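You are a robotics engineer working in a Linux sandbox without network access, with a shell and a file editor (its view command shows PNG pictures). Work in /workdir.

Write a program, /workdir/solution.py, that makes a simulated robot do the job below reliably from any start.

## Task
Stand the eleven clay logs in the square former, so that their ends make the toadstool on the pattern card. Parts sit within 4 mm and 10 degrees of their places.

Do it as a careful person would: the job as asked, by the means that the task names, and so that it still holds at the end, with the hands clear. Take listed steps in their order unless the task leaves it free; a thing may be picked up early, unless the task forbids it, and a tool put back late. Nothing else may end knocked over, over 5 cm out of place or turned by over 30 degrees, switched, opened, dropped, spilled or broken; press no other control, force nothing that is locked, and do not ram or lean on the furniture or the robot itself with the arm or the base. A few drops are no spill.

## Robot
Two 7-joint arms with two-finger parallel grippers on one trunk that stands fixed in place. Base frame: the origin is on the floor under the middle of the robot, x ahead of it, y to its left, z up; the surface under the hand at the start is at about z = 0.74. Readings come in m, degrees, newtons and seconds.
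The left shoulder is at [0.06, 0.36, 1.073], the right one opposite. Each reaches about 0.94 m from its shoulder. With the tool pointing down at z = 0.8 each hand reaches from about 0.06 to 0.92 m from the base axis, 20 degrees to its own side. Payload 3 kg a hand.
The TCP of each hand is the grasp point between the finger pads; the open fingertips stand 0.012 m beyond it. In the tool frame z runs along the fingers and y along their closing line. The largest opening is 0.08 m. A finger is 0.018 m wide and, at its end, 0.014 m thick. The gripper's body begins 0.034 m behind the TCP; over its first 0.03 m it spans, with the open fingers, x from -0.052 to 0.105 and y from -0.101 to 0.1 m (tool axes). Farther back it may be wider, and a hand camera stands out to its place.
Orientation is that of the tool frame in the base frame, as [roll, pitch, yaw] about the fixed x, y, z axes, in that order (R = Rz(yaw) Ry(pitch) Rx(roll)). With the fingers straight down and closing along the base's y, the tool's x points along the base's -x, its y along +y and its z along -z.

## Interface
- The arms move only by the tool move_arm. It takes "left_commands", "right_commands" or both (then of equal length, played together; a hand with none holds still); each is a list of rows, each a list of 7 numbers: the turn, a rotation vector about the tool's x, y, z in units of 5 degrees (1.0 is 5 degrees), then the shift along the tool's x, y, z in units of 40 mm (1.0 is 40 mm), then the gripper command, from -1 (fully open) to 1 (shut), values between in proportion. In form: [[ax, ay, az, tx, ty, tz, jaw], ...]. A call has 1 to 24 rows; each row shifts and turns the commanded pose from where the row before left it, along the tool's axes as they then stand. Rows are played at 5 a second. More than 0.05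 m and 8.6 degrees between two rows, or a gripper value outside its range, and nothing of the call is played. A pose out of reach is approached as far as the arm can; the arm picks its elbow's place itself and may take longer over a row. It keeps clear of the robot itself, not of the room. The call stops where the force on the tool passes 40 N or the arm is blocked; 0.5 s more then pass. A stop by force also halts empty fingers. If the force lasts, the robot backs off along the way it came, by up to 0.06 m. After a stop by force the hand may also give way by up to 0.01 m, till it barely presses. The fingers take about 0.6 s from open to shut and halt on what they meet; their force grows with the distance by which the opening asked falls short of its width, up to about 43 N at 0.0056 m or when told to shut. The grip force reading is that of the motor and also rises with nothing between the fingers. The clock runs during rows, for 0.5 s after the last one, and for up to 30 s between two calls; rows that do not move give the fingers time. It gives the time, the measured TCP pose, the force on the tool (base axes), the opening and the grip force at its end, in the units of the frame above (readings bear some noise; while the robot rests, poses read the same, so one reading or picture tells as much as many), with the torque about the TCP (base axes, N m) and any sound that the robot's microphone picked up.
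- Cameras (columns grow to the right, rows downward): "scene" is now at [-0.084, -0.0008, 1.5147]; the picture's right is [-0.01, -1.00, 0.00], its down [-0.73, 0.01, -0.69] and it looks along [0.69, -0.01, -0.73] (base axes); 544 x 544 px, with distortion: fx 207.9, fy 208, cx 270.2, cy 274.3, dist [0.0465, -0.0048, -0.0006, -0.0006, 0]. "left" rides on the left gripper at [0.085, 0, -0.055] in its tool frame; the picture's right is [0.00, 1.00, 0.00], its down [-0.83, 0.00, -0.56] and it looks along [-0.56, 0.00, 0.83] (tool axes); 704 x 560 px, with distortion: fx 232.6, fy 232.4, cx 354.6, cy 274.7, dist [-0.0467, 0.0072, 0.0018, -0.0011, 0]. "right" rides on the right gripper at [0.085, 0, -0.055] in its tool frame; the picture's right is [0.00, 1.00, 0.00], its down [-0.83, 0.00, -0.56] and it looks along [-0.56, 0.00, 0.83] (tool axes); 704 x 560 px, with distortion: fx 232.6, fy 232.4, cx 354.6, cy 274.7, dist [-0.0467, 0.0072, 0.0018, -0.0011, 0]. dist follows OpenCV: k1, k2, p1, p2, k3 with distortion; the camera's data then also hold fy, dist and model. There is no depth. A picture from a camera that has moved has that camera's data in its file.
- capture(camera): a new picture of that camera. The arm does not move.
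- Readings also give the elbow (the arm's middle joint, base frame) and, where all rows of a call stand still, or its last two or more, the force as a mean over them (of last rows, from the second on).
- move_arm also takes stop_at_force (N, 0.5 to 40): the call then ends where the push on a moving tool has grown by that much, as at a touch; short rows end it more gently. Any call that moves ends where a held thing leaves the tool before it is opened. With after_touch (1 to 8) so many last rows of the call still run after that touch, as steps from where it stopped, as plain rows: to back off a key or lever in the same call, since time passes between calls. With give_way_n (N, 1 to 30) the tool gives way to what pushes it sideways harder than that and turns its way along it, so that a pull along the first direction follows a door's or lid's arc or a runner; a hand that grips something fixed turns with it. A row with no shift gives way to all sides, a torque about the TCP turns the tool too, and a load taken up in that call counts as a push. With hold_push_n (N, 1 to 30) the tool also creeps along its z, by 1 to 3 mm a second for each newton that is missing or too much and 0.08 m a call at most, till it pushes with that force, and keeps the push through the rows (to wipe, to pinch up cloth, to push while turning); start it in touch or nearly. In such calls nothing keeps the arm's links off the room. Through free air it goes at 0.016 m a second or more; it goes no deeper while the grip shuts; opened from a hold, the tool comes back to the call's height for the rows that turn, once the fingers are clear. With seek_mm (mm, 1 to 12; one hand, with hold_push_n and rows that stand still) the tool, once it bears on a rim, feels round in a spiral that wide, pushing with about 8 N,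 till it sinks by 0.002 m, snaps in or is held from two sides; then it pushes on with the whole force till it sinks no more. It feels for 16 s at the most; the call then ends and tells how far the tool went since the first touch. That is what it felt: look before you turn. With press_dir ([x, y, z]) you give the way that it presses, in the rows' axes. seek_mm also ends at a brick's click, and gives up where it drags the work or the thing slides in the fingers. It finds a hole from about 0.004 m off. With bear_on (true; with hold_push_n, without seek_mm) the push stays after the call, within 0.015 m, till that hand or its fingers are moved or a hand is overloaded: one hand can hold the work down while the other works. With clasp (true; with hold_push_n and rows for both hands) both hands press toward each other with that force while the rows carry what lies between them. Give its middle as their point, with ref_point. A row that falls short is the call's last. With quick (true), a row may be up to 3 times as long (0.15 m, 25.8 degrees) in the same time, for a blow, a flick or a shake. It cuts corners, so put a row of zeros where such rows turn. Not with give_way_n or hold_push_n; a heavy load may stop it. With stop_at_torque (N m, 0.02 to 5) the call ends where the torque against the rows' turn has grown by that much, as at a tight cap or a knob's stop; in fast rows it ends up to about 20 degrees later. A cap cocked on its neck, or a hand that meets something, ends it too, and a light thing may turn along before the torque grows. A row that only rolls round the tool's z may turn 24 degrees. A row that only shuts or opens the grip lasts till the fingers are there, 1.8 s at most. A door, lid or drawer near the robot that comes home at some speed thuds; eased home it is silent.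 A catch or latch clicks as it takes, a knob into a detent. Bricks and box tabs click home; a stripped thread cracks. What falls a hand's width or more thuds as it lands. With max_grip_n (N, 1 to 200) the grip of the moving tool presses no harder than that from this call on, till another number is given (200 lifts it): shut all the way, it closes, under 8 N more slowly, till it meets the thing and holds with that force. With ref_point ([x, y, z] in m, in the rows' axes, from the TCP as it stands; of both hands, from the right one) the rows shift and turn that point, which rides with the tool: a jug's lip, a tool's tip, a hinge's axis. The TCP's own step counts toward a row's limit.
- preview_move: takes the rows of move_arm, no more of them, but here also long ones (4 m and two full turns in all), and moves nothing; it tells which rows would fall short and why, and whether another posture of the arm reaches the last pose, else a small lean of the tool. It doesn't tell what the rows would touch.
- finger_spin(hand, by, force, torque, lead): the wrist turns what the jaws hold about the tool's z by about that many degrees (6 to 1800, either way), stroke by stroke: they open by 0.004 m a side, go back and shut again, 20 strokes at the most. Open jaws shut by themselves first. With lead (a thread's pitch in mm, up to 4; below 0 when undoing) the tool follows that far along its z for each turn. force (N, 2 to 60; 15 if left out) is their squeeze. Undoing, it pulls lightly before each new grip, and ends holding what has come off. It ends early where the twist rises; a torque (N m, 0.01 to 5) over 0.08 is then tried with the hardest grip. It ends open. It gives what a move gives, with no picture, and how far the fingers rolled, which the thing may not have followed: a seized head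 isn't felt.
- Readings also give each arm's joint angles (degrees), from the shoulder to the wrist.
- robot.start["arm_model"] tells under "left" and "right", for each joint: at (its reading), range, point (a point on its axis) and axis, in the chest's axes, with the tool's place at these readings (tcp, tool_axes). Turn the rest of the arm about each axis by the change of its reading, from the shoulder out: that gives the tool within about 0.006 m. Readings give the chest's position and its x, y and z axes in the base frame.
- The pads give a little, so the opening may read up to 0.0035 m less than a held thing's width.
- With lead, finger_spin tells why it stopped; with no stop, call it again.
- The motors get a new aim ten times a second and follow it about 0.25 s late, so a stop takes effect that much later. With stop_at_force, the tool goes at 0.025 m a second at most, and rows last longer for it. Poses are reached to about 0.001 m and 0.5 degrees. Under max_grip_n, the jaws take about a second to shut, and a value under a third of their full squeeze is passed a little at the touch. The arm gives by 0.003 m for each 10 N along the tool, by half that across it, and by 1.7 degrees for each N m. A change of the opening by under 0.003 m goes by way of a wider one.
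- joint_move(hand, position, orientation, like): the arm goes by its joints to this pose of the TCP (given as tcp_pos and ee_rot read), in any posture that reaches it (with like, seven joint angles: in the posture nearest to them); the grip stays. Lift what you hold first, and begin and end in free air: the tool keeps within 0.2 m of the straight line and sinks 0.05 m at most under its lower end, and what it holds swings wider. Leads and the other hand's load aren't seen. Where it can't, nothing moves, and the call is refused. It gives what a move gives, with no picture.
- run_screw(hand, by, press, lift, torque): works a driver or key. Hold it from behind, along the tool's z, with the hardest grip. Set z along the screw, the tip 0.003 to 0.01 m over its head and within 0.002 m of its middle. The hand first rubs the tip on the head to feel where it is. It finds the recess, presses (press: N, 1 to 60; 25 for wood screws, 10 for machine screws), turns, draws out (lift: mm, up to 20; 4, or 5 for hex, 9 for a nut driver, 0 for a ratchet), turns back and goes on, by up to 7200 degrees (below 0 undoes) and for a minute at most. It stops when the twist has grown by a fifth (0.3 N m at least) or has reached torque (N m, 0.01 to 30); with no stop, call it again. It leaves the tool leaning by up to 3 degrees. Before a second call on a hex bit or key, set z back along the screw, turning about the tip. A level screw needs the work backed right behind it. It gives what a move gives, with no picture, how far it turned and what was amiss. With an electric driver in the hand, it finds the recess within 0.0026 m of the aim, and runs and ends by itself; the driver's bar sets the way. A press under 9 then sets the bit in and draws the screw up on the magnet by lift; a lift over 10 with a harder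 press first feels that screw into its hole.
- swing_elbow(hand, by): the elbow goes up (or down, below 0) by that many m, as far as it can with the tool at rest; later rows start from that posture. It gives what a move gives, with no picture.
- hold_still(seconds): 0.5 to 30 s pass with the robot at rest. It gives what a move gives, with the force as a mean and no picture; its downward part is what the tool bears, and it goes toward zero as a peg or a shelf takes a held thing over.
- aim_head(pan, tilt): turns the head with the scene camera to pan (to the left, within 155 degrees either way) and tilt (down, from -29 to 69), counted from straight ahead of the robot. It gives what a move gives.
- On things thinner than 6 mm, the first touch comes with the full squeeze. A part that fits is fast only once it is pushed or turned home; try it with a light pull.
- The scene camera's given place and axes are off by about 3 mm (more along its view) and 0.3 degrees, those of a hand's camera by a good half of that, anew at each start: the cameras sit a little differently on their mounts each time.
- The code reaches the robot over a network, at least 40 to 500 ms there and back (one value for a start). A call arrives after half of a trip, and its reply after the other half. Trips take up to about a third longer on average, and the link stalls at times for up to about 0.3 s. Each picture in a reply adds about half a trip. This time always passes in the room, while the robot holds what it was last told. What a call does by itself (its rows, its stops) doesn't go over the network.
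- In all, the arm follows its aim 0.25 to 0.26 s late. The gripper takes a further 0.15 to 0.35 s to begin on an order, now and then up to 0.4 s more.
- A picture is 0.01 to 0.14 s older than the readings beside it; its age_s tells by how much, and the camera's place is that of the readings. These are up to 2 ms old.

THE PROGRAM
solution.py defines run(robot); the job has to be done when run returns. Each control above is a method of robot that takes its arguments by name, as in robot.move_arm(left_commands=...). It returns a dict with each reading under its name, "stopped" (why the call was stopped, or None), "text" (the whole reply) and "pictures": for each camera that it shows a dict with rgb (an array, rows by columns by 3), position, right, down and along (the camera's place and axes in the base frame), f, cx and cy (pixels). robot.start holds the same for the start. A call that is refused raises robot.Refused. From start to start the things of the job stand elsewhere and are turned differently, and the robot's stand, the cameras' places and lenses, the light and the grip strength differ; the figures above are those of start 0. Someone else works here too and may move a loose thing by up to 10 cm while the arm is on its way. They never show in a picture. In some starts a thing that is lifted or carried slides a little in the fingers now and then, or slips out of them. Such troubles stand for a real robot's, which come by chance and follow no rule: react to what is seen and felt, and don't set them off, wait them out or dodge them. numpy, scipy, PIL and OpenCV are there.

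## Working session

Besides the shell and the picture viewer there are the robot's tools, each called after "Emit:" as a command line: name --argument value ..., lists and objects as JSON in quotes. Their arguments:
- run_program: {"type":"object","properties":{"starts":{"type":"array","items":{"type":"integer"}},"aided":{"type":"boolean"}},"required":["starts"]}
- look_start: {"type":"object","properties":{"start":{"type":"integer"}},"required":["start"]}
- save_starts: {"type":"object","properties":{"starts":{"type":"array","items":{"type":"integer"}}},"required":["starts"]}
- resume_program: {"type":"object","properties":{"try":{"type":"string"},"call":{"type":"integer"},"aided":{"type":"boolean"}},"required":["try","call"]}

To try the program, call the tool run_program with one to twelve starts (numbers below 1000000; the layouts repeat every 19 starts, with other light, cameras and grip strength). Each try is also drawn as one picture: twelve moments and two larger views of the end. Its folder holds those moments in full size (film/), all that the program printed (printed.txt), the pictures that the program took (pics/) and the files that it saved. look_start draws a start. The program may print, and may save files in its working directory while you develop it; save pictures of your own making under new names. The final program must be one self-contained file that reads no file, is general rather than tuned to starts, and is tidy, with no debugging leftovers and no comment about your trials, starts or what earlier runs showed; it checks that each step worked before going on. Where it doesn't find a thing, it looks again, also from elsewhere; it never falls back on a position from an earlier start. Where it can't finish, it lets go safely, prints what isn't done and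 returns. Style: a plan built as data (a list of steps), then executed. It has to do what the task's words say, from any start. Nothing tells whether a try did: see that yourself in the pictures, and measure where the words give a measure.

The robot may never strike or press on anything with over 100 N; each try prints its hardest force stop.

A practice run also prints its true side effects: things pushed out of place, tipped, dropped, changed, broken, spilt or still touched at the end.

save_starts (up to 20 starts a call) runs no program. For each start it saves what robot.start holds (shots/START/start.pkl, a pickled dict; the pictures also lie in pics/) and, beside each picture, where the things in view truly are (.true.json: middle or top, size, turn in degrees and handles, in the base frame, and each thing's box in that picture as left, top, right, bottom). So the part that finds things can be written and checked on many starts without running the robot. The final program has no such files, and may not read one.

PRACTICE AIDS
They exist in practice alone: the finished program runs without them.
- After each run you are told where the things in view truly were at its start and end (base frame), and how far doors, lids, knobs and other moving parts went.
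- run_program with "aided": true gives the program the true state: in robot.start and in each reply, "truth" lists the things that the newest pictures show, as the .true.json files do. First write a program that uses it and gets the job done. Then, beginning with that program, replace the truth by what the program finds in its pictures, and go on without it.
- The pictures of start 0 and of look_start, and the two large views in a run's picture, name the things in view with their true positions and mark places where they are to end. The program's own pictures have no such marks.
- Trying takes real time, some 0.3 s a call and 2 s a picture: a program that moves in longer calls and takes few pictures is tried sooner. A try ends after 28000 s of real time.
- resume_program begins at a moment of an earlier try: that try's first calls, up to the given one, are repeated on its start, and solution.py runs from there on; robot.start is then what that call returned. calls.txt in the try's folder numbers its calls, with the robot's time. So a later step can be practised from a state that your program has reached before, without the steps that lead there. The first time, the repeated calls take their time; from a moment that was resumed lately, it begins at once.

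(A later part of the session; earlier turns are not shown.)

```bash
cd /workdir; grep -v "former 0\.\|true:" runs/020_start12/log.txt | cut -c1-190
```

```text
#18 survey [[82.8, 0.5, -54.4], [84.8, 3.1, -56.3]] 0.61 {} []
#18 pick brown right firm cost 0.0 pitch 0 roll -0 w 11.0 closing [-0. -1.  0.] put lean 0 put pitch 0
   #20 measure brown 1 0.88 err (0.5 0.3 -0.0|0.0 -0.0 0.4) 
   width 10.5 (-0.6 0.0 0.2|0.0 0.0 0.0)
#26 ! dropped brown 0.2 8
#27 Trying to stand the brown log in its place: the brown log slipped out of the fingers.
   #36 measure light green 4 0.03 err centre [ 18.5 -31.1  14. ] tilt 90 vs 0 
   #36 forget light green review
   #36 measure cream 4 0.54 err (1.0 0.5 0.0|-0.0 0.0 -0.7) 
   #36 measure brown 4 0.00 err centre [-68.4 -99.4  72.4] tilt 90 vs 1 at (1.3 -0.5 48.4|-0.3 -0.4 0.8)
#36 identify brown [ 0.626 -0.081] 4 False 1s
   #45 measure cream 4 0.60 err (0.2 -0.0 -0.0|0.0 0.0 -0.6) 
#45 identify brown [0.686 0.012] 4 True 3s brown 0.77 centre [ 0.   0.3 -0.5] tilt 90 vs 90
#54 identify light green [0.666 0.029] 4 True 3s light green 0.70 centre [-0.5  0.1  0. ] tilt 90 vs 90
   #57 joint_move right [-31.8, 2.4, 11.6, 123.6, -0.9, 53.9, -19.6] [-31.8, 2.5, 11.5, 123.5, -0.9, 53.9, -19.7] [0.5689, -0.55, 1.0195] None
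   #58 preview 3 every row is in reach
#58 pick brown left rough cost 0.7 pitch 0 roll 0 w 40.0 closing [-0. -0. -1.] put lean 90 put pitch 0
   #60 measure brown 1 0.89 err centre [ 0.3 -0.8 -0.5] tilt 90 vs 90 
   width 39.3 (0.0 0.5 0.0|0.0 0.0 0.0)
   #64 held 0.87  change (-0.4 0.2 0.1|0.0 0.1 -0.0) err centre [ 0.6 -0.2  0.4] tilt 90 vs 90 at (110.8 -163.6 47.6|84.6 36.0 36.0)
   #66 STOP stopped in row 7 (left hand): touch [0.4801, -0.2414, 0.7552] [0.6, -0.6, 0.7] []
   #68 forget brown let_go
#78 identify brown [ 0.485 -0.244] 4 True 4s brown 0.80 centre [ 0.  -0.  -0.5] tilt 90 vs 90
   #79 preview 8 every row is in reach
#79 pick brown right rough cost 0.2 pitch -32 roll 0 w 64.3 closing [-1.  0.  0.] put lean 0 put pitch 58
   #82 measure brown 1 0.93 err centre [ 0.   0.1 -0.5] tilt 90 vs 90 
   width 63.3 (-0.0 -0.4 0.3|0.0 0.0 0.0)
   #87 held 0.93  change (-0.3 0.2 0.2|0.2 -0.2 -0.3) err (-0.2 -0.6 0.3|0.5 -0.2 -0.4) at (121.0 -201.9 40.3|0.5 0.5 136.3)
   #89 STOP stopped in row 6 (right hand): touch [0.4513, -0.2384, 0.7741] [0.2, 0.1, 0.8] []
   #91 forget brown let_go
#101 identify brown [ 0.46  -0.244] 4 True 3s brown 0.72 (-0.3 -0.3 -0.0|-0.0 0.0 0.0)
#101 pick brown right firm cost 0.0 pitch 0 roll -0 w 11.0 closing [0. 1. 0.] put lean 0 put pitch 0
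   #103 measure brown 1 0.85 err (-0.6 -0.1 -0.0|-0.0 0.0 -0.2) 
   width 10.4 (-0.1 0.0 -0.4|0.0 0.0 0.0)
   #107 held 0.87  change (0.1 0.5 -0.4|0.4 0.0 -0.3) err (-0.2 0.3 -0.8|0.4 -0.1 -0.0) at (0.1 0.4 47.2|0.4 -0.1 -0.3)
   #109 held 0.86  change (0.0 0.0 0.1|0.0 0.0 0.0) err (0.1 0.3 -0.8|-0.1 0.0 -0.5) at (0.2 0.4 26.2|-0.1 0.0 0.2)
   #116 measure brown 1 1.07 err (-1.3 -0.1 -0.0|0.0 -0.0 0.0) at (-0.2 -0.2 0.0|-0.0 -0.0 -0.3)
#116 pick large red right firm cost 0.0 pitch 0 roll 0 w 36.7 closing [1. 0. 0.] put lean 0 put pitch 0
   #119 measure large red 1 0.83 err (0.9 0.4 -0.0|-0.0 -0.0 0.3) 
   width 36.0 (0.0 -0.0 -0.4|0.0 0.0 0.0)
#125 ! dropped large red 0.2 15
#126 Trying to stand the large red log in its place: the large red log slipped out of the fingers.
   #135 measure brown 4 0.99 err (-0.6 -0.6 -0.5|-0.1 0.0 0.2) at (0.2 -0.5 -0.5|-0.1 0.0 0.2)
   #135 measure large red 4 0.04 err centre [137.5 -34.4  60.6] tilt 90 vs 1 at (-0.6 2.8 47.6|-0.5 -0.1 -0.2)
#135 identify red [ 0.626 -0.081] 4 False 1s
   #144 measure brown 4 0.99 err (-0.6 -0.5 -0.6|-0.3 0.4 -0.0) at (0.1 -0.1 -0.6|-0.3 0.4 -0.1)
#144 identify red [ 0.514 -0.048] 4 True 5s large red 0.80 centre [ 0.2  0.3 -0.4] tilt 90 vs 90
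   #145 preview 6 every row is in reach
#145 pick large red right rough cost 0.3 pitch 1 roll -0 w 40.0 closing [0. 0. 1.] put lean 90 put pitch 1
   #148 measure large red 1 0.91 err centre [ 0.2  0.6 -0.4] tilt 90 vs 90 
   width 39.3 (0.0 0.4 0.0|0.0 0.0 0.0)
   #153 held 0.89  change (-0.3 -0.0 0.4|-0.2 -0.0 -0.0) err centre [-0.3 -0.  -0.1] tilt 90 vs 90 at (-30.5 -143.0 54.4|43.7 -80.3 29.7)
   #155 STOP stopped in row 6 (right hand): touch [0.4859, -0.0642, 0.7582] [0.3, 0.1, 0.2] []
   #157 forget large red let_go
   #165 measure brown 4 0.91 err (-0.6 -0.1 -1.0|-0.2 0.2 0.4) at (-0.2 0.3 -1.0|-0.2 0.2 0.2)
#165 identify red [ 0.485 -0.064] 4 True 4s large red 0.69 centre [ 0.4  0.2 -0.4] tilt 90 vs 90
   #166 preview 10 every row is in reach
#166 pick large red right rough cost 1.2 pitch -32 roll 9 w 28.0 closing [0. 1. 0.] put lean 0 put pitch 58
   #169 measure large red 1 0.90 err centre [ 0.9  0.7 -0.4] tilt 90 vs 90 
   width 27.8 (0.0 0.0 -0.2|0.0 0.0 0.0)
#173 Trying to stand the large red log in its place: it found no way there; nothing moved.
#175 Trying to have no log in the fingers: it found no way there; nothing moved.
#177 Trying to have no log in the fingers: it found no way there; nothing moved.
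#179 Trying to have no log in the fingers: it found no way there; nothing moved.
#181 Trying to have no log in the fingers: it found no way there; nothing moved.
#183 Trying to have no log in the fingers: it found no way there; nothing moved.
#185 Trying to have no log in the fingers: it found no way there; nothing moved.
#187 Trying to have no log in the fingers: it found no way there; nothing moved.
#189 Trying to have no log in the fingers: it found no way there; nothing moved.
#189 Not done: have no log in the fingers; stand the large red log in its place; stand the cream log in its place; stand the small red log in its place; check the finished picture; take the 
```

```bash
cd /workdir && grep -v "former 0\.\|true:\|measure .* 4 .* at " runs/020_start17/log.txt | cut -c1-170
```

```text
#18 survey [[86.3, -1.1, -57.4], [85.3, 0.2, -53.9]] 0.73 {} []
#18 pick brown left firm cost 0.0 pitch 0 roll 0 w 11.0 closing [0. 1. 0.] put lean 0 put pitch 0
   #21 measure brown 1 0.81 err (-0.0 -0.3 0.0|-0.0 0.0 0.1) 
   width 10.6 (0.0 0.0 -0.6|0.0 0.0 0.0)
#27 ! dropped brown 0 8
#28 Trying to stand the brown log in its place: the brown log slipped out of the fingers.
#36 identify brown [0.57  0.004] 4 False 1s
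#45 identify brown [0.502 0.096] 4 True 3s brown 0.87 centre [ 0.5 -0.4 -0.5] tilt 90 vs 90
   #46 preview 5 every row is in reach
#46 pick brown left rough cost 0.2 pitch -0 roll -0 w 64.3 closing [ 1. -0. -0.] put lean 90 put pitch -0
   #48 measure brown 1 0.92 err centre [ 0.5 -0.6 -0.5] tilt 90 vs 90 
   width 63.1 (0.0 0.2 0.4|0.0 0.0 0.0)
   #52 held 0.92  change (0.2 0.6 0.0|0.1 -0.1 -0.0) err centre [ 0.1 -0.6  0.6] tilt 90 vs 90 at (-136.6 -68.8 47.8|89.1 15.2 14.9)
   #54 STOP stopped in row 6 (left hand): touch [0.4497, 0.1109, 0.7539] [-0.3, -0.1, -0.5] []
   #56 forget brown let_go
#64 identify brown [0.46  0.117] 4 True 3s brown 0.82 centre [-0.4  0.3 -0.5] tilt 90 vs 90
   #65 preview 5 every row is in reach
#65 pick brown left rough cost 0.2 pitch -32 roll 0 w 64.3 closing [-1.  0.  0.] put lean 0 put pitch 58
   #67 measure brown 1 0.88 err centre [ 0.2  0.7 -0.5] tilt 90 vs 90 
   width 63.4 (-0.0 -0.5 -0.3|0.0 0.0 0.0)
   #71 held 0.95  change (-0.2 0.6 0.5|0.2 0.2 -0.3) err (-0.5 -0.1 -0.0|0.2 0.3 -0.1) at (-126.4 -64.8 40.0|0.0 0.4 49.1)
   #73 STOP stopped in row 7 (left hand): touch [0.4904, 0.1251, 0.7742] [0.4, 0.1, 0.4] []
   #75 forget brown let_go
#84 identify brown [0.485 0.117] 4 True 2s brown 0.88 (-0.5 -0.4 0.0|0.0 0.0 -0.2)
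#84 pick brown right firm cost 0.0 pitch -0 roll -0 w 11.0 closing [-0. -1.  0.] put lean 0 put pitch 0
   #86 joint_move left [39.9, 4.5, -61.0, 123.6, 4.8, 54.0, -23.9] [-20.4, 2.5, -0.1, 123.4, -0.1, 54.0, -20.4] [0.5695, 0.5502, 1.0203] None
   #88 measure brown 1 0.87 err (-0.0 -0.7 0.0|-0.0 0.0 -0.0) 
   width 10.7 (0.0 -0.0 0.0|0.0 0.0 0.0)
   #94 held 0.86  change (-0.2 0.4 -0.1|1.2 0.0 0.3) err (0.0 0.1 -0.0|0.9 -0.1 0.1) tilt1 at (-0.6 0.4 48.0|0.9 -0.1 0.5)
   #96 held 0.85  change (-0.1 -0.0 -0.1|0.0 0.0 -0.0) err (-0.5 0.1 -0.4|0.1 0.3 0.6) at (-0.9 0.1 25.6|0.1 0.3 -0.0)
   #100 STOP stopped in row 11 (right hand): touch [0.5708, 0.0049, 0.7954] [0.0, -0.2, -0.4] []
   #104 measure brown 1 1.07 err (0.1 -0.4 0.0|0.0 0.0 0.6) at (0.9 0.4 0.0|-0.0 0.0 -0.0)
#104 pick large red left firm cost 0.9 pitch -7 roll 0 w 36.7 closing [1. 0. 0.] put lean 0 put pitch -7
   #107 measure large red 1 0.87 err (0.1 0.1 0.0|-0.0 -0.0 -0.2) 
   width 36.4 (0.0 -0.0 -0.9|0.0 0.0 0.0)
#113 ! dropped large red 0 0
#114 Trying to stand the large red log in its place: the large red log slipped out of the fingers.
#122 identify red [0.569 0.004] 4 False 1s
#131 identify red [ 0.594 -0.172] 4 False 0s
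   #134 joint_move right [-40.0, 2.7, 19.9, 123.2, -1.5, 54.2, -19.2] [-21.5, 2.6, 1.1, 123.3, -0.4, 54.0, -20.1] [0.5707, -0.5497, 1.0199] None
#143 identify red [0.686 0.196] 4 False 8s
#152 identify red [0.774 0.076] 4 True 5s large red 0.86 (-0.2 0.1 0.0|-0.0 0.0 0.5)
#152 pick large red left firm cost 0.9 pitch -7 roll -0 w 36.7 closing [1. 0. 0.] put lean 0 put pitch -7
   #155 measure large red 1 0.89 err (-0.1 -0.2 0.0|-0.0 0.0 0.6) 
   width 36.1 (0.0 -0.3 0.5|0.0 0.0 0.0)
   #159 held 0.82  change (0.0 0.4 0.1|0.2 0.4 1.9) err (0.1 -0.5 0.2|0.2 0.4 0.5) at (0.3 6.2 47.2|0.2 0.4 1.8)
   #161 held 0.82  change (0.0 0.0 0.0|0.1 -0.0 0.1) err (-0.0 0.2 0.7|0.1 0.0 -0.2) at (0.0 -0.0 25.7|0.1 0.0 0.1)
   #165 STOP stopped in row 12 (left hand): touch [0.5974, 0.0092, 0.7947] [0.0, 0.0, 0.9] []
   #169 measure large red 1 1.06 err (0.0 -0.4 0.0|-0.0 0.0 -0.3) at (0.3 0.1 0.0|0.0 0.0 0.0)
#169 pick cream right firm cost 0.0 pitch 0 roll 0 w 19.7 closing [-0.95  0.32  0.  ] put lean 0 put pitch 0
   #173 measure cream 1 0.78 err (-0.8 0.6 0.0|0.0 0.0 1.2) 
   width 19.0 (-0.1 -0.2 -0.7|0.0 0.0 0.0)
#179 ! dropped cream 0.2 8
#180 Trying to stand the cream log in its place: the cream log slipped out of the fingers.
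#188 identify cream [0.569 0.004] 4 False 1s
#197 identify cream [0.486 0.008] 4 True 4s cream 0.82 centre [-0.  -0.5  0.2] tilt 90 vs 90
   #198 preview 7 every row is in reach
#198 pick cream right rough cost 6.5 pitch -32 roll -3 w 18.2 closing [0.26 0.97 0.  ] put lean 0 put pitch 58
   #201 measure cream 1 0.84 err centre [-0.2 -0.3  0.2] tilt 90 vs 90 
   width 18.2 (-0.1 0.0 -0.6|0.0 0.0 0.0)
   #206 held 0.87  change (0.9 0.4 0.6|-0.4 0.1 -0.0) err (-0.5 0.3 0.5|-0.5 0.2 -0.3) tilt1 at (49.1 -105.2 40.5|-0.1 0.6 -130.8)
   #208 STOP stopped in row 7 (right hand): touch [0.4494, -0.0533, 0.7754] [-0.2, 0.5, -0.6] []
   #210 forget cream let_go
#219 identify cream [ 0.46  -0.063] 4 True 3s cream 0.78 (0.3 0.5 -0.0|0.0 -0.0 0.0)
#219 pick cream right firm cost 0.0 pitch 0 roll 0 w 19.7 closing [ 0.95 -0.32  0.  ] put lean 0 put pitch 0
   #222 measure cream 1 0.88 err (0.4 0.1 0.0|0.0 0.0 0.8) 
   width 19.0 (0.1 0.4 -0.3|0.0 0.0 0.0)
   #226 held 0.85 SWUNG change (0.1 -1.3 -1.4|-2.6 0.6 0.6) err (0.4 -1.0 -0.5|-2.6 0.4 0.0) tilt3 at (-1.4 -7.7 46.5|-2.6 0.4 0.5)
#226 Trying to stand the cream log in its place: the cream log has moved in the fingers.
   #228 held 0.88  change (-0.0 -0.0 -0.0|-0.0 0.0 0.3) err (0.6 -0.4 -0.6|-0.1 -0.3 0.6) at (49.1 -105.3 39.4|-0.2 -0.3 -10.1)
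   #230 STOP stopped in row 6 (right hand): touch [0.4541, -0.0611, 0.7863] [-0.9, 0.5, 0.7] []
   #234 measure cream 1 0.80 err (-0.2 -0.3 0.0|0.0 -0.0 1.0) 
#234 pick cream left firm cost 0.0 pitch -0 roll -0 w 19.7 closing [-0.95  0.32  0.  ] put lean 0 put pitch 0
   #238 measure cream 1 0.88 err (-0.3 0.1 0.0|-0.0 -0.0 -0.1) 
   width 18.9 (0.0 0.0 -0.7|0.0 0.0 0.0)
   #243 held 0.90  change (-0.0 -0.3 0.6|-0.1 -0.1 -0.3) err (0.3 0.2 -0.1|-0.0 0.1 -0.2) at (-3.1 -7.9 48.9|-0.0 0.1 0.0)
   #245 held 0.86  change (-0.4 -1.6 -3.1|-0.9 0.2 -0.4) err (0.2 -0.3 -0.4|-0.9 0.3 -0.7) tilt1 at (-0.3 -2.1 23.6|-0.9 0.3 -0.6)
   #248 STOP stopped in row 11 (left hand): touch [0.5512, 0.0038, 0.7985] [0.3, -0.3, -0.4] []
   #252 measure cream 1 0.98 err (-0.4 0.1 0.0|0.0 0.0 -0.3) at (-0.7 0.4 0.0|0.0 -0.0 -0.1)
#252 pick small red left firm cost 0.0 pitch -0 roll 0 w 22.5 closing [0. 1. 0.] put lean 0 put pitch 0
   #254 measure small red 1 0.91 err (0.4 0.1 0.0|0.0 -0.0 0.1) 
   width 21.9 (0.4 0.0 0.0|0.0 0.0 0.0)
#260 ! dropped small red 0.2 8
#261 Trying to stand the small red log in its place: the small red log slipped out of the fingers.
#269 identify red [0.569 0.004] 4 False 6s
   #278 measure small blue 4 0.32 err (2.9 -1.1 0.0|-0.0 -0.0 -0.9) 
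   #278 forget small blue review
   #278 forget brown review
#278 identify red [0.67  0.172] 4 True 3s small red 0.89 centre [-0.3 -0.3 -0.8] tilt 90 vs 90
#287 identify blue [0.744 0.16 ] 4 True 4s small blue 0.88 (0.2 -0.2 0.0|-0.0 0.0 0.8)
#296 identify brown [0.569 0.004] 4 True 1s brown 1.07 (0.1 0.2 0.5|0.0 0.1 0.1)
   #297 preview 5 every row is in reach
#297 pick small red left rough cost 0.6 pitch 5 roll 0 w 40.0 closing [0. 0. 1.] put lean 90 put pitch 5
   #300 measure small red 1 0.88 err centre [-0.6 -0.6 -0.8] tilt 90 vs 90 
   width 39.4 (0.4 0.1 0.0|0.0 0.0 0.0)
   #305 held 0.87  change (0.4 -0.1 0.1|-0.0 0.2 -0.0) err centre [ 0.5 -0.5 -0.5] tilt 90 vs 90 at (-106.2 -97.4 47.0|-85.0 -43.2 -58.9)
   #307 STOP stopped in row 6 (left hand): touch [0.4851, 0.1161, 0.7556] [0.1, -0.8, 0.1] []
   #309 forget small red let_go
#317 identify red [0.485 0.117] 4 True 3s small red 0.86 centre [ 0.2 -0.1 -0.8] tilt 90 vs 90
   #318 preview 7 every row is in reach
#318 pick small red left rough cost 0.9 pitch 35 roll 0 w 40.0 closing [0. 0. 1.] put lean 90 put pitch -32
   #321 measure small red 1 0.90 err centre [ 0.1 -0.5 -0.8] tilt 90 vs 90 
   width 39.3 (0.2 0.1 0.0|0.0 0.0 0.0)
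   #327 held 0.89  change (-0.2 0.4 0.1|0.1 -0.1 0.0) err centre [ 0.4 -0.6  0.1] tilt 90 vs 90 at (-105.6 -96.0 54.0|-54.9 -97.5 -106.4)
   #329 STOP stopped in row 7 (left hand): touch [0.4858, 0.1242, 0.7636] [0.6, 0.7, 1.1] []
   #331 forget small red let_go
#339 identify red [0.485 0.117] 4 True 4s small red 0.84 centre [-0.2  0.1  0.2] tilt 90 vs 90
   #340 preview 5 every row is in reach
#340 pick small red left rough cost 0.5 pitch -0 roll 0 w 40.0 closing [0. 0. 1.] put lean 90 put pitch -0
   #343 measure small red 1 0.90 err centre [-0.  -0.4  0.2] tilt 90 vs 90 
   width 39.6 (-0.3 -0.4 0.0|0.0 0.0 0.0)
   #347 held 0.91  change (0.2 1.6 0.0|-0.1 -0.2 0.1) err centre [-0.1 -0.1  0.2] tilt 90 vs 90 at (-106.3 -98.1 49.9|11.3 121.4 121.9)
   #349 STOP stopped in row 6 (left hand): touch [0.4851, 0.1176, 0.7535] [0.3, 0.3, 0.1] []
   #351 forget small red let_go
#359 identify red [0.485 0.117] 4 True 5s small red 0.80 centre [ 0.  -0.2  0.2] tilt 90 vs 90
   #360 preview 5 every row is in reach
#360 pick small red left rough cost 0.6 pitch -0 roll 0 w 40.0 closing [0. 0. 1.] put lean 90 put pitch -0
   #363 measure small red 1 0.92 err centre [ 0.1 -0.3  0.2] tilt 90 vs 90 
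   width 40.0 (-0.5 -0.2 0.0|0.0 0.0 0.0)
   #367 held 0.90  change (0.3 0.6 0.0|0.1 -0.2 0.1) err centre [ 0.2 -0.7  0.6] tilt 90 vs 90 at (-105.7 -96.8 48.5|12.0 121.7 121.4)
   #369 STOP stopped in row 6 (left hand): touch [0.4854, 0.1233, 0.754] [0.1, -0.2, -0.3] []
   #371 forget small red let_go
#379 identify red [0.485 0.117] 4 True 4s small red 0.79 centre [ 0.4 -0.1  0.2] tilt 90 vs 90
   #380 preview 5 every row is in reach
#380 pick small red left rough cost 1.0 pitch -0 roll 0 w 40.0 closing [0. 0. 1.] put lean 90 put pitch -0
   #383 measure small red 1 0.91 err centre [ 0.6 -0.6  0.2] tilt 90 vs 90 
   width 39.6 (-0.6 0.6 0.0|0.0 0.0 0.0)
   #388 held 0.89  change (0.5 -3.0 0.1|0.1 0.2 -0.1) err centre [-0.1 -1.1  0.4] tilt 90 vs 90 at (-105.0 -98.6 45.4|11.0 122.2 121.3)
   #390 STOP stopped in row 7 (left hand): touch [0.4847, 0.1111, 0.7594] [0.7, 0.0, 1.1] []
   #392 forget small red let_go
#400 identify red [0.485 0.117] 4 True 4s small red 0.83 centre [-0.1 -0.5  0.2] tilt 90 vs 90
   #401 preview 5 every row is in reach
#401 pick small red left rough cost 1.0 pitch -0 roll 0 w 40.0 closing [0. 0. 1.] put lean 90 put pitch -0
   #404 measure small red 1 0.90 err centre [-0.1 -0.9  0.2] tilt 90 vs 90 
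   width 39.5 (-0.4 0.2 0.0|0.0 0.0 0.0)
   #408 held 0.90  change (0.3 0.7 0.1|0.0 0.0 0.1) err centre [ 0.5 -0.2  0.6] tilt 90 vs 90 at (-104.9 -96.7 48.3|11.5 121.6 122.0)
   #410 STOP stopped in row 6 (left hand): touch [0.4846, 0.117, 0.7597] [-0.3, 0.3, -0.5] []
   #412 forget small red let_go
#420 identify red [0.485 0.117] 4 True 3s small red 0.86 centre [-0.3 -0.2  0.2] tilt 90 vs 90
   #421 preview 5 every row is in reach
#421 pick small red left rough cost 0.5 pitch -0 roll 0 w 40.0 closing [0. 0. 1.] put lean 90 put pitch -0
   #424 measure small red 1 0.91 err centre [-0.2 -0.5  0.2] tilt 90 vs 90 
   width 39.8 (-0.3 0.2 0.0|0.0 0.0 0.0)
   #428 held 0.91  change (-0.2 0.4 0.1|-0.1 0.2 0.0) err centre [-0.1 -0.9  0.3] tilt 90 vs 90 at (-105.3 -97.1 48.0|11.3 121.7 121.9)
   #430 STOP stopped in row 6 (left hand): touch [0.4856, 0.1171, 0.7539] [-0.1, 0.7, -0.1] []
   #432 forget small red let_go
#440 identify red [0.485 0.117] 4 True 3s small red 0.83 centre [0.3 0.4 0.2] tilt 90 vs 90
   #442 preview 4 every row is in reach
#442 pick small red right rough cost 0.5 pitch 0 roll -0 w 40.0 closing [-0. -0. -1.] put lean 90 put pitch 0
   #444 measure small red 1 0.75 err centre [0.2 0.9 0.2] tilt 90 vs 90 
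   width 40.0 (-0.0 0.2 0.0|0.0 0.0 0.0)
   #449 held 0.79  change (0.6 -0.7 -0.3|0.2 -0.3 -0.0) err centre [ 1.2  0.6 -0.2] tilt 90 vs 90 at (50.9 -142.3 47.7|59.0 83.4 82.8)
   #451 STOP stopped in row 8 (right hand): touch [0.4599, -0.0631, 0.7541] [-0.3, 0.1, 0.5] []
   #453 forget small red let_go
#461 identify red [ 0.46  -0.063] 4 True 3s small red 0.82 centre [-0.1 -0.1  0.2] tilt 90 vs 90
   #462 preview 7 every row is in reach
#462 pick small red right rough cost 10.6 pitch -32 roll 0 w 16.4 closing [-1.  0.  0.] put lean 0 put pitch 58
   #464 measure small red 1 0.80 err centre [-0.3  0.5  0.2] tilt 90 vs 90 
   width 17.2 (-0.0 -0.4 -0.3|0.0 0.0 0.0)
   #468 held 0.78 SWUNG change (0.0 -1.3 1.4|-2.4 -0.2 0.7) err (-0.1 -1.1 0.6|-2.3 -0.4 -0.1) tilt1 at (70.4 -134.7 41.6|-0.6 -3.0 140.2)
   #470 STOP stopped in row 6 (right hand): touch [0.4517, -0.0585, 0.7748] [-0.2, 0.3, 0.4] []
   #472 forget small red let_go
#481 identify red [ 0.46  -0.063] 4 True 2s small red 0.81 (-0.3 0.1 -0.0|-0.0 -0.0 -0.4)
#481 pick small red right firm cost 0.0 pitch 0 roll 0 w 22.5 closing [-0. -1.  0.] put lean 0 put pitch 0
   #483 measure small red 1 0.88 err (-0.1 -0.2 -0.0|-0.0 -0.0 0.3) 
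   width 21.6 (-0.3 0.0 0.7|0.0 0.0 0.0)
   #487 held 0.84  change (-0.2 -0.6 -0.2|-0.4 -0.0 0.5) err (-0.5 -0.4 -0.4|-0.2 -0.1 0.3) at (-6.0 5.7 48.6|-0.2 -0.1 0.6)
   #489 held 0.77  change (-0.1 -0.1 -0.0|-0.1 -0.0 -0.1) err (-0.6 -0.2 -0.2|-0.4 -0.2 0.1) at (1.1 -0.3 26.8|-0.4 -0.2 -0.4)
   #496 measure small red 1 0.99 err (-0.6 -0.1 0.0|0.0 0.0 0.7) at (1.0 -0.0 -0.0|-0.0 0.0 0.0)
#497 The toadstool stands in the former.
```

```bash
cd /workdir && ls && wc -l src/*.py && cat src/10_head.py src/20_geom.py
```

```text
dev
pics
runs
shots
solution.py
src
start0
v
   78 src/10_head.py
  265 src/20_geom.py
  178 src/30_view.py
   65 src/35_fit.py
  195 src/40_find.py
  118 src/50_arm.py
  239 src/60_plan.py
  281 src/70_job.py
  328 src/80_work.py
 1747 total
"""Stand eleven clay logs in the square former so that their ends show the toadstool.

Lengths are in metres and angles in radians unless a name says otherwise. A pose is a 4 x 4 matrix.
"""
import itertools
import math
from collections import Counter
from dataclasses import dataclass, replace
from functools import cache, cached_property, partial
from typing import Callable

import cv2
import numpy as np
from scipy import ndimage
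from scipy.linalg import block_diag
from scipy.spatial import ConvexHull
from scipy.spatial.transform import Rotation

MM = 0.001
DEG = math.pi / 180
HANDS = ("left", "right")
UP = np.array([0.0, 0.0, 1.0])
TABLE = 0.74
MAX_OPENING, FINGERTIP, PAD_END, PAD_HALF = 80 * MM, 12 * MM, 9 * MM, 8.7 * MM

LOG_HEIGHT = 40 * MM
LOG_INSET = 0.5 * MM
LOG_TIP = 0.6 * MM
INNER, OUTER, FLANGE = 36 * MM, 42.2 * MM, 54.7 * MM
LEDGE, FLOOR, RIM, BEVEL = 9 * MM, 10 * MM, 32 * MM, 1.6 * MM
CARD_WIDTH, CARD_LENGTH, CARD_LEAN = 0.42, 0.305, 30 * DEG
PRINT_SCALE, PRINT_MIDDLE = 3.11, (0.071, 0.134)
BLOCK_HALF, BLOCK_HEIGHT, PIN_HEIGHT = (0.075, 0.03), 0.028, 0.15

# The cells of the card: colour, and corners in mm (anticlockwise, the cap towards +y).
CELLS = {
    "yellow": ("yellow", [(-36, 36), (-36, 7), (-30, 20), (-19, 31), (-7, 36)]),
    "curved blue": ("blue", [(36, 36), (7, 36), (19, 31), (30, 20), (36, 7)]),
    "large red": ("red", [(-15, 7), (6, 7), (19, 31), (7, 36), (-7, 36), (-19, 31)]),
    "small red": ("red", [(-36, 7), (-15, 7), (-19, 31), (-30, 20)]),
    "medium red": ("red", [(6, 7), (36, 7), (30, 20), (19, 31)]),
    "brown": ("brown", [(-36, 7), (-9, -5), (6, -5), (36, 7)]),
    "small blue": ("blue", [(-36, -23), (-15, -23), (-9, -5), (-36, 7)]),
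    "cream": ("cream", [(-15, -23), (7, -23), (6, -5), (-9, -5)]),
    "large blue": ("blue", [(7, -23), (36, -23), (36, 7), (6, -5)]),
    "dark green": ("dark green", [(-36, -36), (3, -36), (12, -23), (-36, -23)]),
    "light green": ("light green", [(3, -36), (36, -36), (36, -23), (12, -23)]),
}

# The white spots on the cap: middle and radius in mm.
SPOTS = {
    "large red": [(8, 28, 3), (-7, 26, 4.4), (0, 14, 3.2)],
    "small red": [(-23.2, 15.6, 3.6)],
    "medium red": [(19, 20, 3.6), (28, 12, 2.4)],
}

# Where the pads sit flat on a log, the best way first: closing direction in degrees, and the point between them in mm.
GRIPS = {
    "yellow": [(135, -30.2, 30.4)],
    "curved blue": [(45, 30.2, 30.4)],
    "large red": [(0, 0, 28), (90, -1.7, 21.5), (152, -4.3, 23)],
    "small red": [(90, -21.5, 18.7), (155, -22.5, 13.7)],
    "medium red": [(90, 19.1, 18.8), (152, 24.4, 13.7), (45, 16.3, 15.5)],
    "brown": [(90, -1.5, 1)],
    "small blue": [(0, -22.6, -6), (66, -29.8, -10.6)],
    "cream": [(161.6, -2.9, -19.7), (90, -1.8, -14)],
    "large blue": [(0, 21, -10), (112, 30.3, -10.2)],
    "dark green": [(90, -14.7, -29.5)],
    "light green": [(90, 22, -29.5)],
}

# Colours as log(red / green) and log(blue / green), with the white of the palm as zero, and how far they may stray.
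TINTS = {
    "yellow": (0.19, -1.06, 0.25), "blue": (-0.35, 0.17, 0.10), "red": (0.90, -0.11, 0.35),
    "brown": (0.32, -0.40, 0.11), "cream": (0.065, -0.185, 0.055), "dark green": (-0.53, -0.50, 0.17),
    "light green": (-0.30, -0.79, 0.18), "wood": (0.26, -0.39, 0.09), "grey": (0.0, -0.01, 0.055),
}
SHEEN = 0.78  # where clay mirrors a lamp, this share of its colour is left


# ---------------------------------------------------------------- geometry

def pose_of(rotation=np.eye(3), position=(0, 0, 0)):
    pose = np.eye(4)
    pose[:3, :3], pose[:3, 3] = rotation, position
    return pose


def turn(vector):
    return cv2.Rodrigues(np.array(vector, float))[0]


def flat_pose(x, y, z, yaw):
    return pose_of(turn(UP * yaw), (x, y, z))


def shifted(pose, step):
    return pose_of(pose[:3, :3], pose[:3, 3] + step)


def raised(pose, by):
    return shifted(pose, UP * by)


def nudged(pose, step):
    """The pose after a shift and a turn about its own origin, both in the outer axes."""
    return pose_of(turn(step[3:]) @ pose[:3, :3], pose[:3, 3] + step[:3])


def inverse(pose):
    return pose_of(pose[:3, :3].T, -pose[:3, :3].T @ pose[:3, 3])


def apply(pose, points):
    return points @ pose[:3, :3].T + pose[:3, 3]


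def yaw_of(pose):
    return math.atan2(pose[1, 0], pose[0, 0])


def lean_of(pose):
    return math.acos(np.clip(pose[2, 2], -1, 1))


def wrap(angle, period=2 * math.pi):
    return (angle + period / 2) % period - period / 2


def unit(vectors):
    return vectors / np.maximum(np.linalg.norm(vectors, axis=-1, keepdims=True), 1e-12)


def difference(a, b):
    """The shift and the rotation vector that take pose a to pose b, in the outer axes."""
    return b[:3, 3] - a[:3, 3], cv2.Rodrigues(b[:3, :3] @ a[:3, :3].T)[0].ravel()


def apart(a, b, shift, rotation):
    """Whether two poses differ by more than this shift or this turn."""
    return bool((np.linalg.norm(difference(a, b), axis=1) > (shift, rotation)).any())


def angles(stop, step, start=0):
    """A range of angles that is given in degrees."""
    return np.radians(np.arange(start, stop, step))


def level(angle):
    return np.array([math.cos(angle), math.sin(angle), 0.0])


def outward_normals(polygon):
    sides = unit(np.roll(polygon, -1, 0) - polygon)
    return np.c_[sides[:, 1], -sides[:, 0]]


def facings(polygon):
    """The directions in which the longer sides of a polygon's hull face."""
    hull = polygon[ConvexHull(polygon).vertices]
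    x, y = outward_normals(hull)[np.linalg.norm(np.roll(hull, -1, 0) - hull, axis=1) > 4 * MM].T
    return np.arctan2(y, x) % (2 * math.pi)


def log_outline(cell):
    """A log is a little smaller than its cell, and its sharpest corners are blunt."""
    after = outward_normals(cell)
    before = np.roll(after, 1, 0)
    corners = cell - LOG_INSET * (after + before) / (1 + (after * before).sum(1))[:, None]
    outline = []
    for i, corner in enumerate(corners):
        back, on = unit(corners[i - 1] - corner), unit(corners[(i + 1) % len(corners)] - corner)
        gape = np.linalg.norm(back - on)
        outline += [corner + back * LOG_TIP / gape, corner + on * LOG_TIP / gape] if gape < 0.5 else [corner]
    return np.array(outline)


def convex_pieces(polygon):
    if cv2.isContourConvex(np.float32(polygon / MM)):
        return [polygon]
    return [polygon[[0, i, i + 1]] for i in range(1, len(polygon) - 1)]


def band(polygon, nearest, farthest, spacing):
    """Grid points at a distance inside the polygon's edge (below 0: outside it)."""
    low, high = polygon.min(0) + min(nearest, 0), polygon.max(0) - min(nearest, 0)
    grid = itertools.product(*(np.arange(a, b, spacing) for a, b in zip(low, high)))
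    contour = np.float32(polygon / MM)
    return np.array([point for point in grid
                     if nearest <= cv2.pointPolygonTest(contour, np.divide(point, MM), True) * MM <= farthest])


def stacked(points, *heights):
    return np.array([(x, y, z) for z in heights for x, y in points])


def prism(polygon, low, high):
    return stacked(polygon, low, high)


def box(xs, ys, zs):
    return np.array(list(itertools.product(xs, ys, zs)), float)


def square(half):
    return half * np.array([(-1, -1), (1, -1), (1, 1), (-1, 1)], float)


class Solid:
    """Convex pieces, with points along the edges that a camera can make out."""

    def __init__(self, pieces, edges=(), spacing=1.2 * MM, crease_weight=0.2, bright_above=math.inf):
        self.pieces, self.crease_weight = pieces, crease_weight
        self.corners = np.vstack(pieces)
        self.middle = (self.corners.min(0) + self.corners.max(0)) / 2
        self.radius = np.linalg.norm(self.corners - self.middle, axis=1).max()
        self.planes = [np.unique(ConvexHull(piece).equations.round(7), axis=0) for piece in pieces]
        rows = [np.r_[a + (b - a) * share, unit(b - a), one, other]
                for a, b, one, other in edges
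                for count in [int(np.linalg.norm(b - a) / spacing)]
                for share in (np.arange(1, count) / max(count, 1))]
        rows = np.array(rows).reshape(-1, 12)
        self.points, self.tangents, self.face, self.other_face = (rows[:, i:i + 3] for i in (0, 3, 6, 9))
        self.skin = self.points[::2]
        self.bright = self.points[:, 2] > bright_above

    def gaps(self, pose, points):
        """About how far each point lies outside this solid."""
        points = apply(inverse(pose), points)
        return np.min([(points @ planes[:, :3].T + planes[:, 3]).max(1) for planes in self.planes], axis=0)

    def hides(self, pose, eye, points, margin):
        """Which of the points lie behind this solid, grown by the margin, as seen from the eye."""
        back = inverse(pose)
        eye, points = apply(back, eye), apply(back, points)
        hidden = np.zeros(len(points), bool)
        for planes in self.planes:
            start = planes[:, :3] @ eye + planes[:, 3] - margin
            rate = (points - eye) @ planes[:, :3].T
            share = -start / np.where(np.abs(rate) < 1e-12, 1e-12, rate)
            enters = np.where(rate <= -1e-12, share, 0).max(1)
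            hidden |= enters < np.where(rate > -1e-12, share, 1).min(1).clip(max=1)
        return hidden


def ring_edges(polygon, z, cap, sides=None):
    normals = np.c_[outward_normals(polygon), np.zeros(len(polygon))] if sides is None else sides
    ring = prism(polygon, z, z)[:len(polygon)]
    return [(ring[i], ring[(i + 1) % len(ring)], cap, normals[i]) for i in range(len(ring))]


def prism_edges(polygon, low, high):
    normals = np.c_[outward_normals(polygon), np.zeros(len(polygon))]
    upright = [(np.r_[corner, low], np.r_[corner, high], normals[i - 1], normals[i]) for i, corner in enumerate(polygon)]
    return ring_edges(polygon, high, UP) + ring_edges(polygon, low, -UP) + upright


def spot_edges(middle, radius):
    ends = [[middle + level(angle) * radius + level(angle + math.pi / 2) * side * 1.3 * MM for side in (-1, 1)]
            for angle in angles(360, 24)]
    return [(a, b, UP, np.zeros(3)) for a, b in ends]


class LogShape(Solid):
    """A log's frame has the axes of the card, and its origin at the centre of the foot."""

    def __init__(self, name):
        self.name, self.colour = name, CELLS[name][0]
        outline = log_outline(np.array(CELLS[name][1]) * MM)
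        moments = cv2.moments(np.float32(outline / MM))
        self.home = np.array([moments["m10"], moments["m01"]]) / moments["m00"] * MM
        self.outline = outline - self.home
        self.core = stacked(band(self.outline, 1.2 * MM, 4 * MM, 3 * MM), 4 * MM, 20 * MM, 36 * MM)
        self.top = stacked(band(self.outline, 1.2 * MM, 4 * MM, 1.5 * MM), LOG_HEIGHT)
        edges = prism_edges(self.outline, 0, LOG_HEIGHT)
        for x, y, radius in np.reshape(SPOTS.get(name, []), (-1, 3)) * MM:
            edges += spot_edges(np.r_[(x, y) - self.home, LOG_HEIGHT], radius)
        super().__init__([prism(piece, 0, LOG_HEIGHT) for piece in convex_pieces(self.outline)], edges)
        self.skin = np.vstack([self.skin, stacked(band(self.outline, 2 * MM, 1, 6 * MM), 0, LOG_HEIGHT)])

    def set_down(self, rotation):
        """The pose in which the log, so turned, touches the floor with its middle over the origin."""
        x, y, _ = rotation @ UP * LOG_HEIGHT / 2
        return pose_of(rotation, (-x, -y, -(self.corners @ rotation[2]).min()))

    @cached_property
    def rests(self):
        """Ways to put the log down, upright first: each as its pose, the one it comes to rest in, and how far it falls."""
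        rolls = np.unique(np.r_[angles(360, 6), facings(self.outline)].round(4))
        poses = [self.set_down(turn((0, math.pi / 2, 0)) @ turn(-UP * roll)) for roll in rolls]
        heights = np.array([pose[2, 3] for pose in poses])
        lower = np.arange(len(rolls)) + np.argmin([np.roll(heights, by) for by in (1, 0, -1)], axis=0) - 1
        ends = np.arange(len(rolls))
        for _ in rolls:
            ends = lower[ends] % len(rolls)
        return ([(np.eye(4), 0, 0.0), (self.set_down(turn((math.pi, 0, 0))), 1, 0.0)]
                + list(zip(poses, ends + 2, heights - heights[ends])))


def former_shape():
    """The former's frame has its origin under its middle."""
    wall = box((-OUTER, OUTER), (INNER, OUTER), (LEDGE, RIM - BEVEL))
    wall = np.vstack([wall, box((-OUTER, OUTER), (INNER + BEVEL, OUTER), (RIM,))])
    walls = [wall @ turn(UP * k * math.pi / 2).T for k in range(4)]
    inward = -np.c_[outward_normals(square(1)), np.zeros(4)]
    edges = (prism_edges(square(FLANGE), 0, LEDGE)[:8] + ring_edges(square(OUTER), RIM, UP)
             + prism_edges(square(OUTER), LEDGE, RIM)[8:] + ring_edges(square(INNER + BEVEL), RIM, UP, inward))
    return Solid(walls + [prism(square(FLANGE), 0, LEDGE)], edges, 2 * MM, 1.0, RIM - 0.1 * MM)


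def on_card(across, up):
    """Points on the card's face. The card's frame is at the middle of its foot, with x pointing away behind it."""
    return np.stack([up * math.sin(CARD_LEAN), across, up * math.cos(CARD_LEAN)], -1)


def on_print(points):
    return on_card(PRINT_MIDDLE[0] - PRINT_SCALE * points[:, 0], PRINT_MIDDLE[1] + PRINT_SCALE * points[:, 1])


def card_shape():
    face = on_card(np.array([-1, 1, 1, -1]) * CARD_WIDTH / 2, np.array([0, 0, 1, 1]) * CARD_LENGTH)
    front = turn((0, CARD_LEAN, 0)) @ (-1, 0, 0)
    rings = [face] + [on_print(np.array(corners) * MM) for _, corners in CELLS.values()]
    edges = [(a, b, front, front) for ring in rings for a, b in zip(ring, np.roll(ring, -1, 0))]
    return Solid([np.vstack([face, face - front * 3 * MM])], edges, 8 * MM, 1.0)


def hand_shape(opening):
    """The fingers and the palm in the tool frame, as far as the hand's own camera sees them."""
    pieces = [box((-30 * MM, 24 * MM), (-150 * MM, 150 * MM), (-90 * MM, -34 * MM))]
    for side in (-1, 1):
        def across(*offsets):
            return [side * (opening / 2 + offset * MM) for offset in offsets]
        pieces.append(box((-8.7 * MM, 8.7 * MM), across(0, 14), (-6 * MM, 11.5 * MM)))
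        pieces.append(np.vstack([box((-9 * MM, 9 * MM), across(9, 16), (-4 * MM,)),
                                 box((-11 * MM, 11 * MM), across(15, 30), (-24 * MM, -34 * MM))]))
    return Solid(pieces)


SHAPES = {name: LogShape(name) for name in CELLS}
FORMER, CARD = former_shape(), card_shape()
BLOCK = Solid([prism(square(1) * BLOCK_HALF, 0, BLOCK_HEIGHT)],
              prism_edges(square(1) * BLOCK_HALF, 0, BLOCK_HEIGHT), 4 * MM)
```

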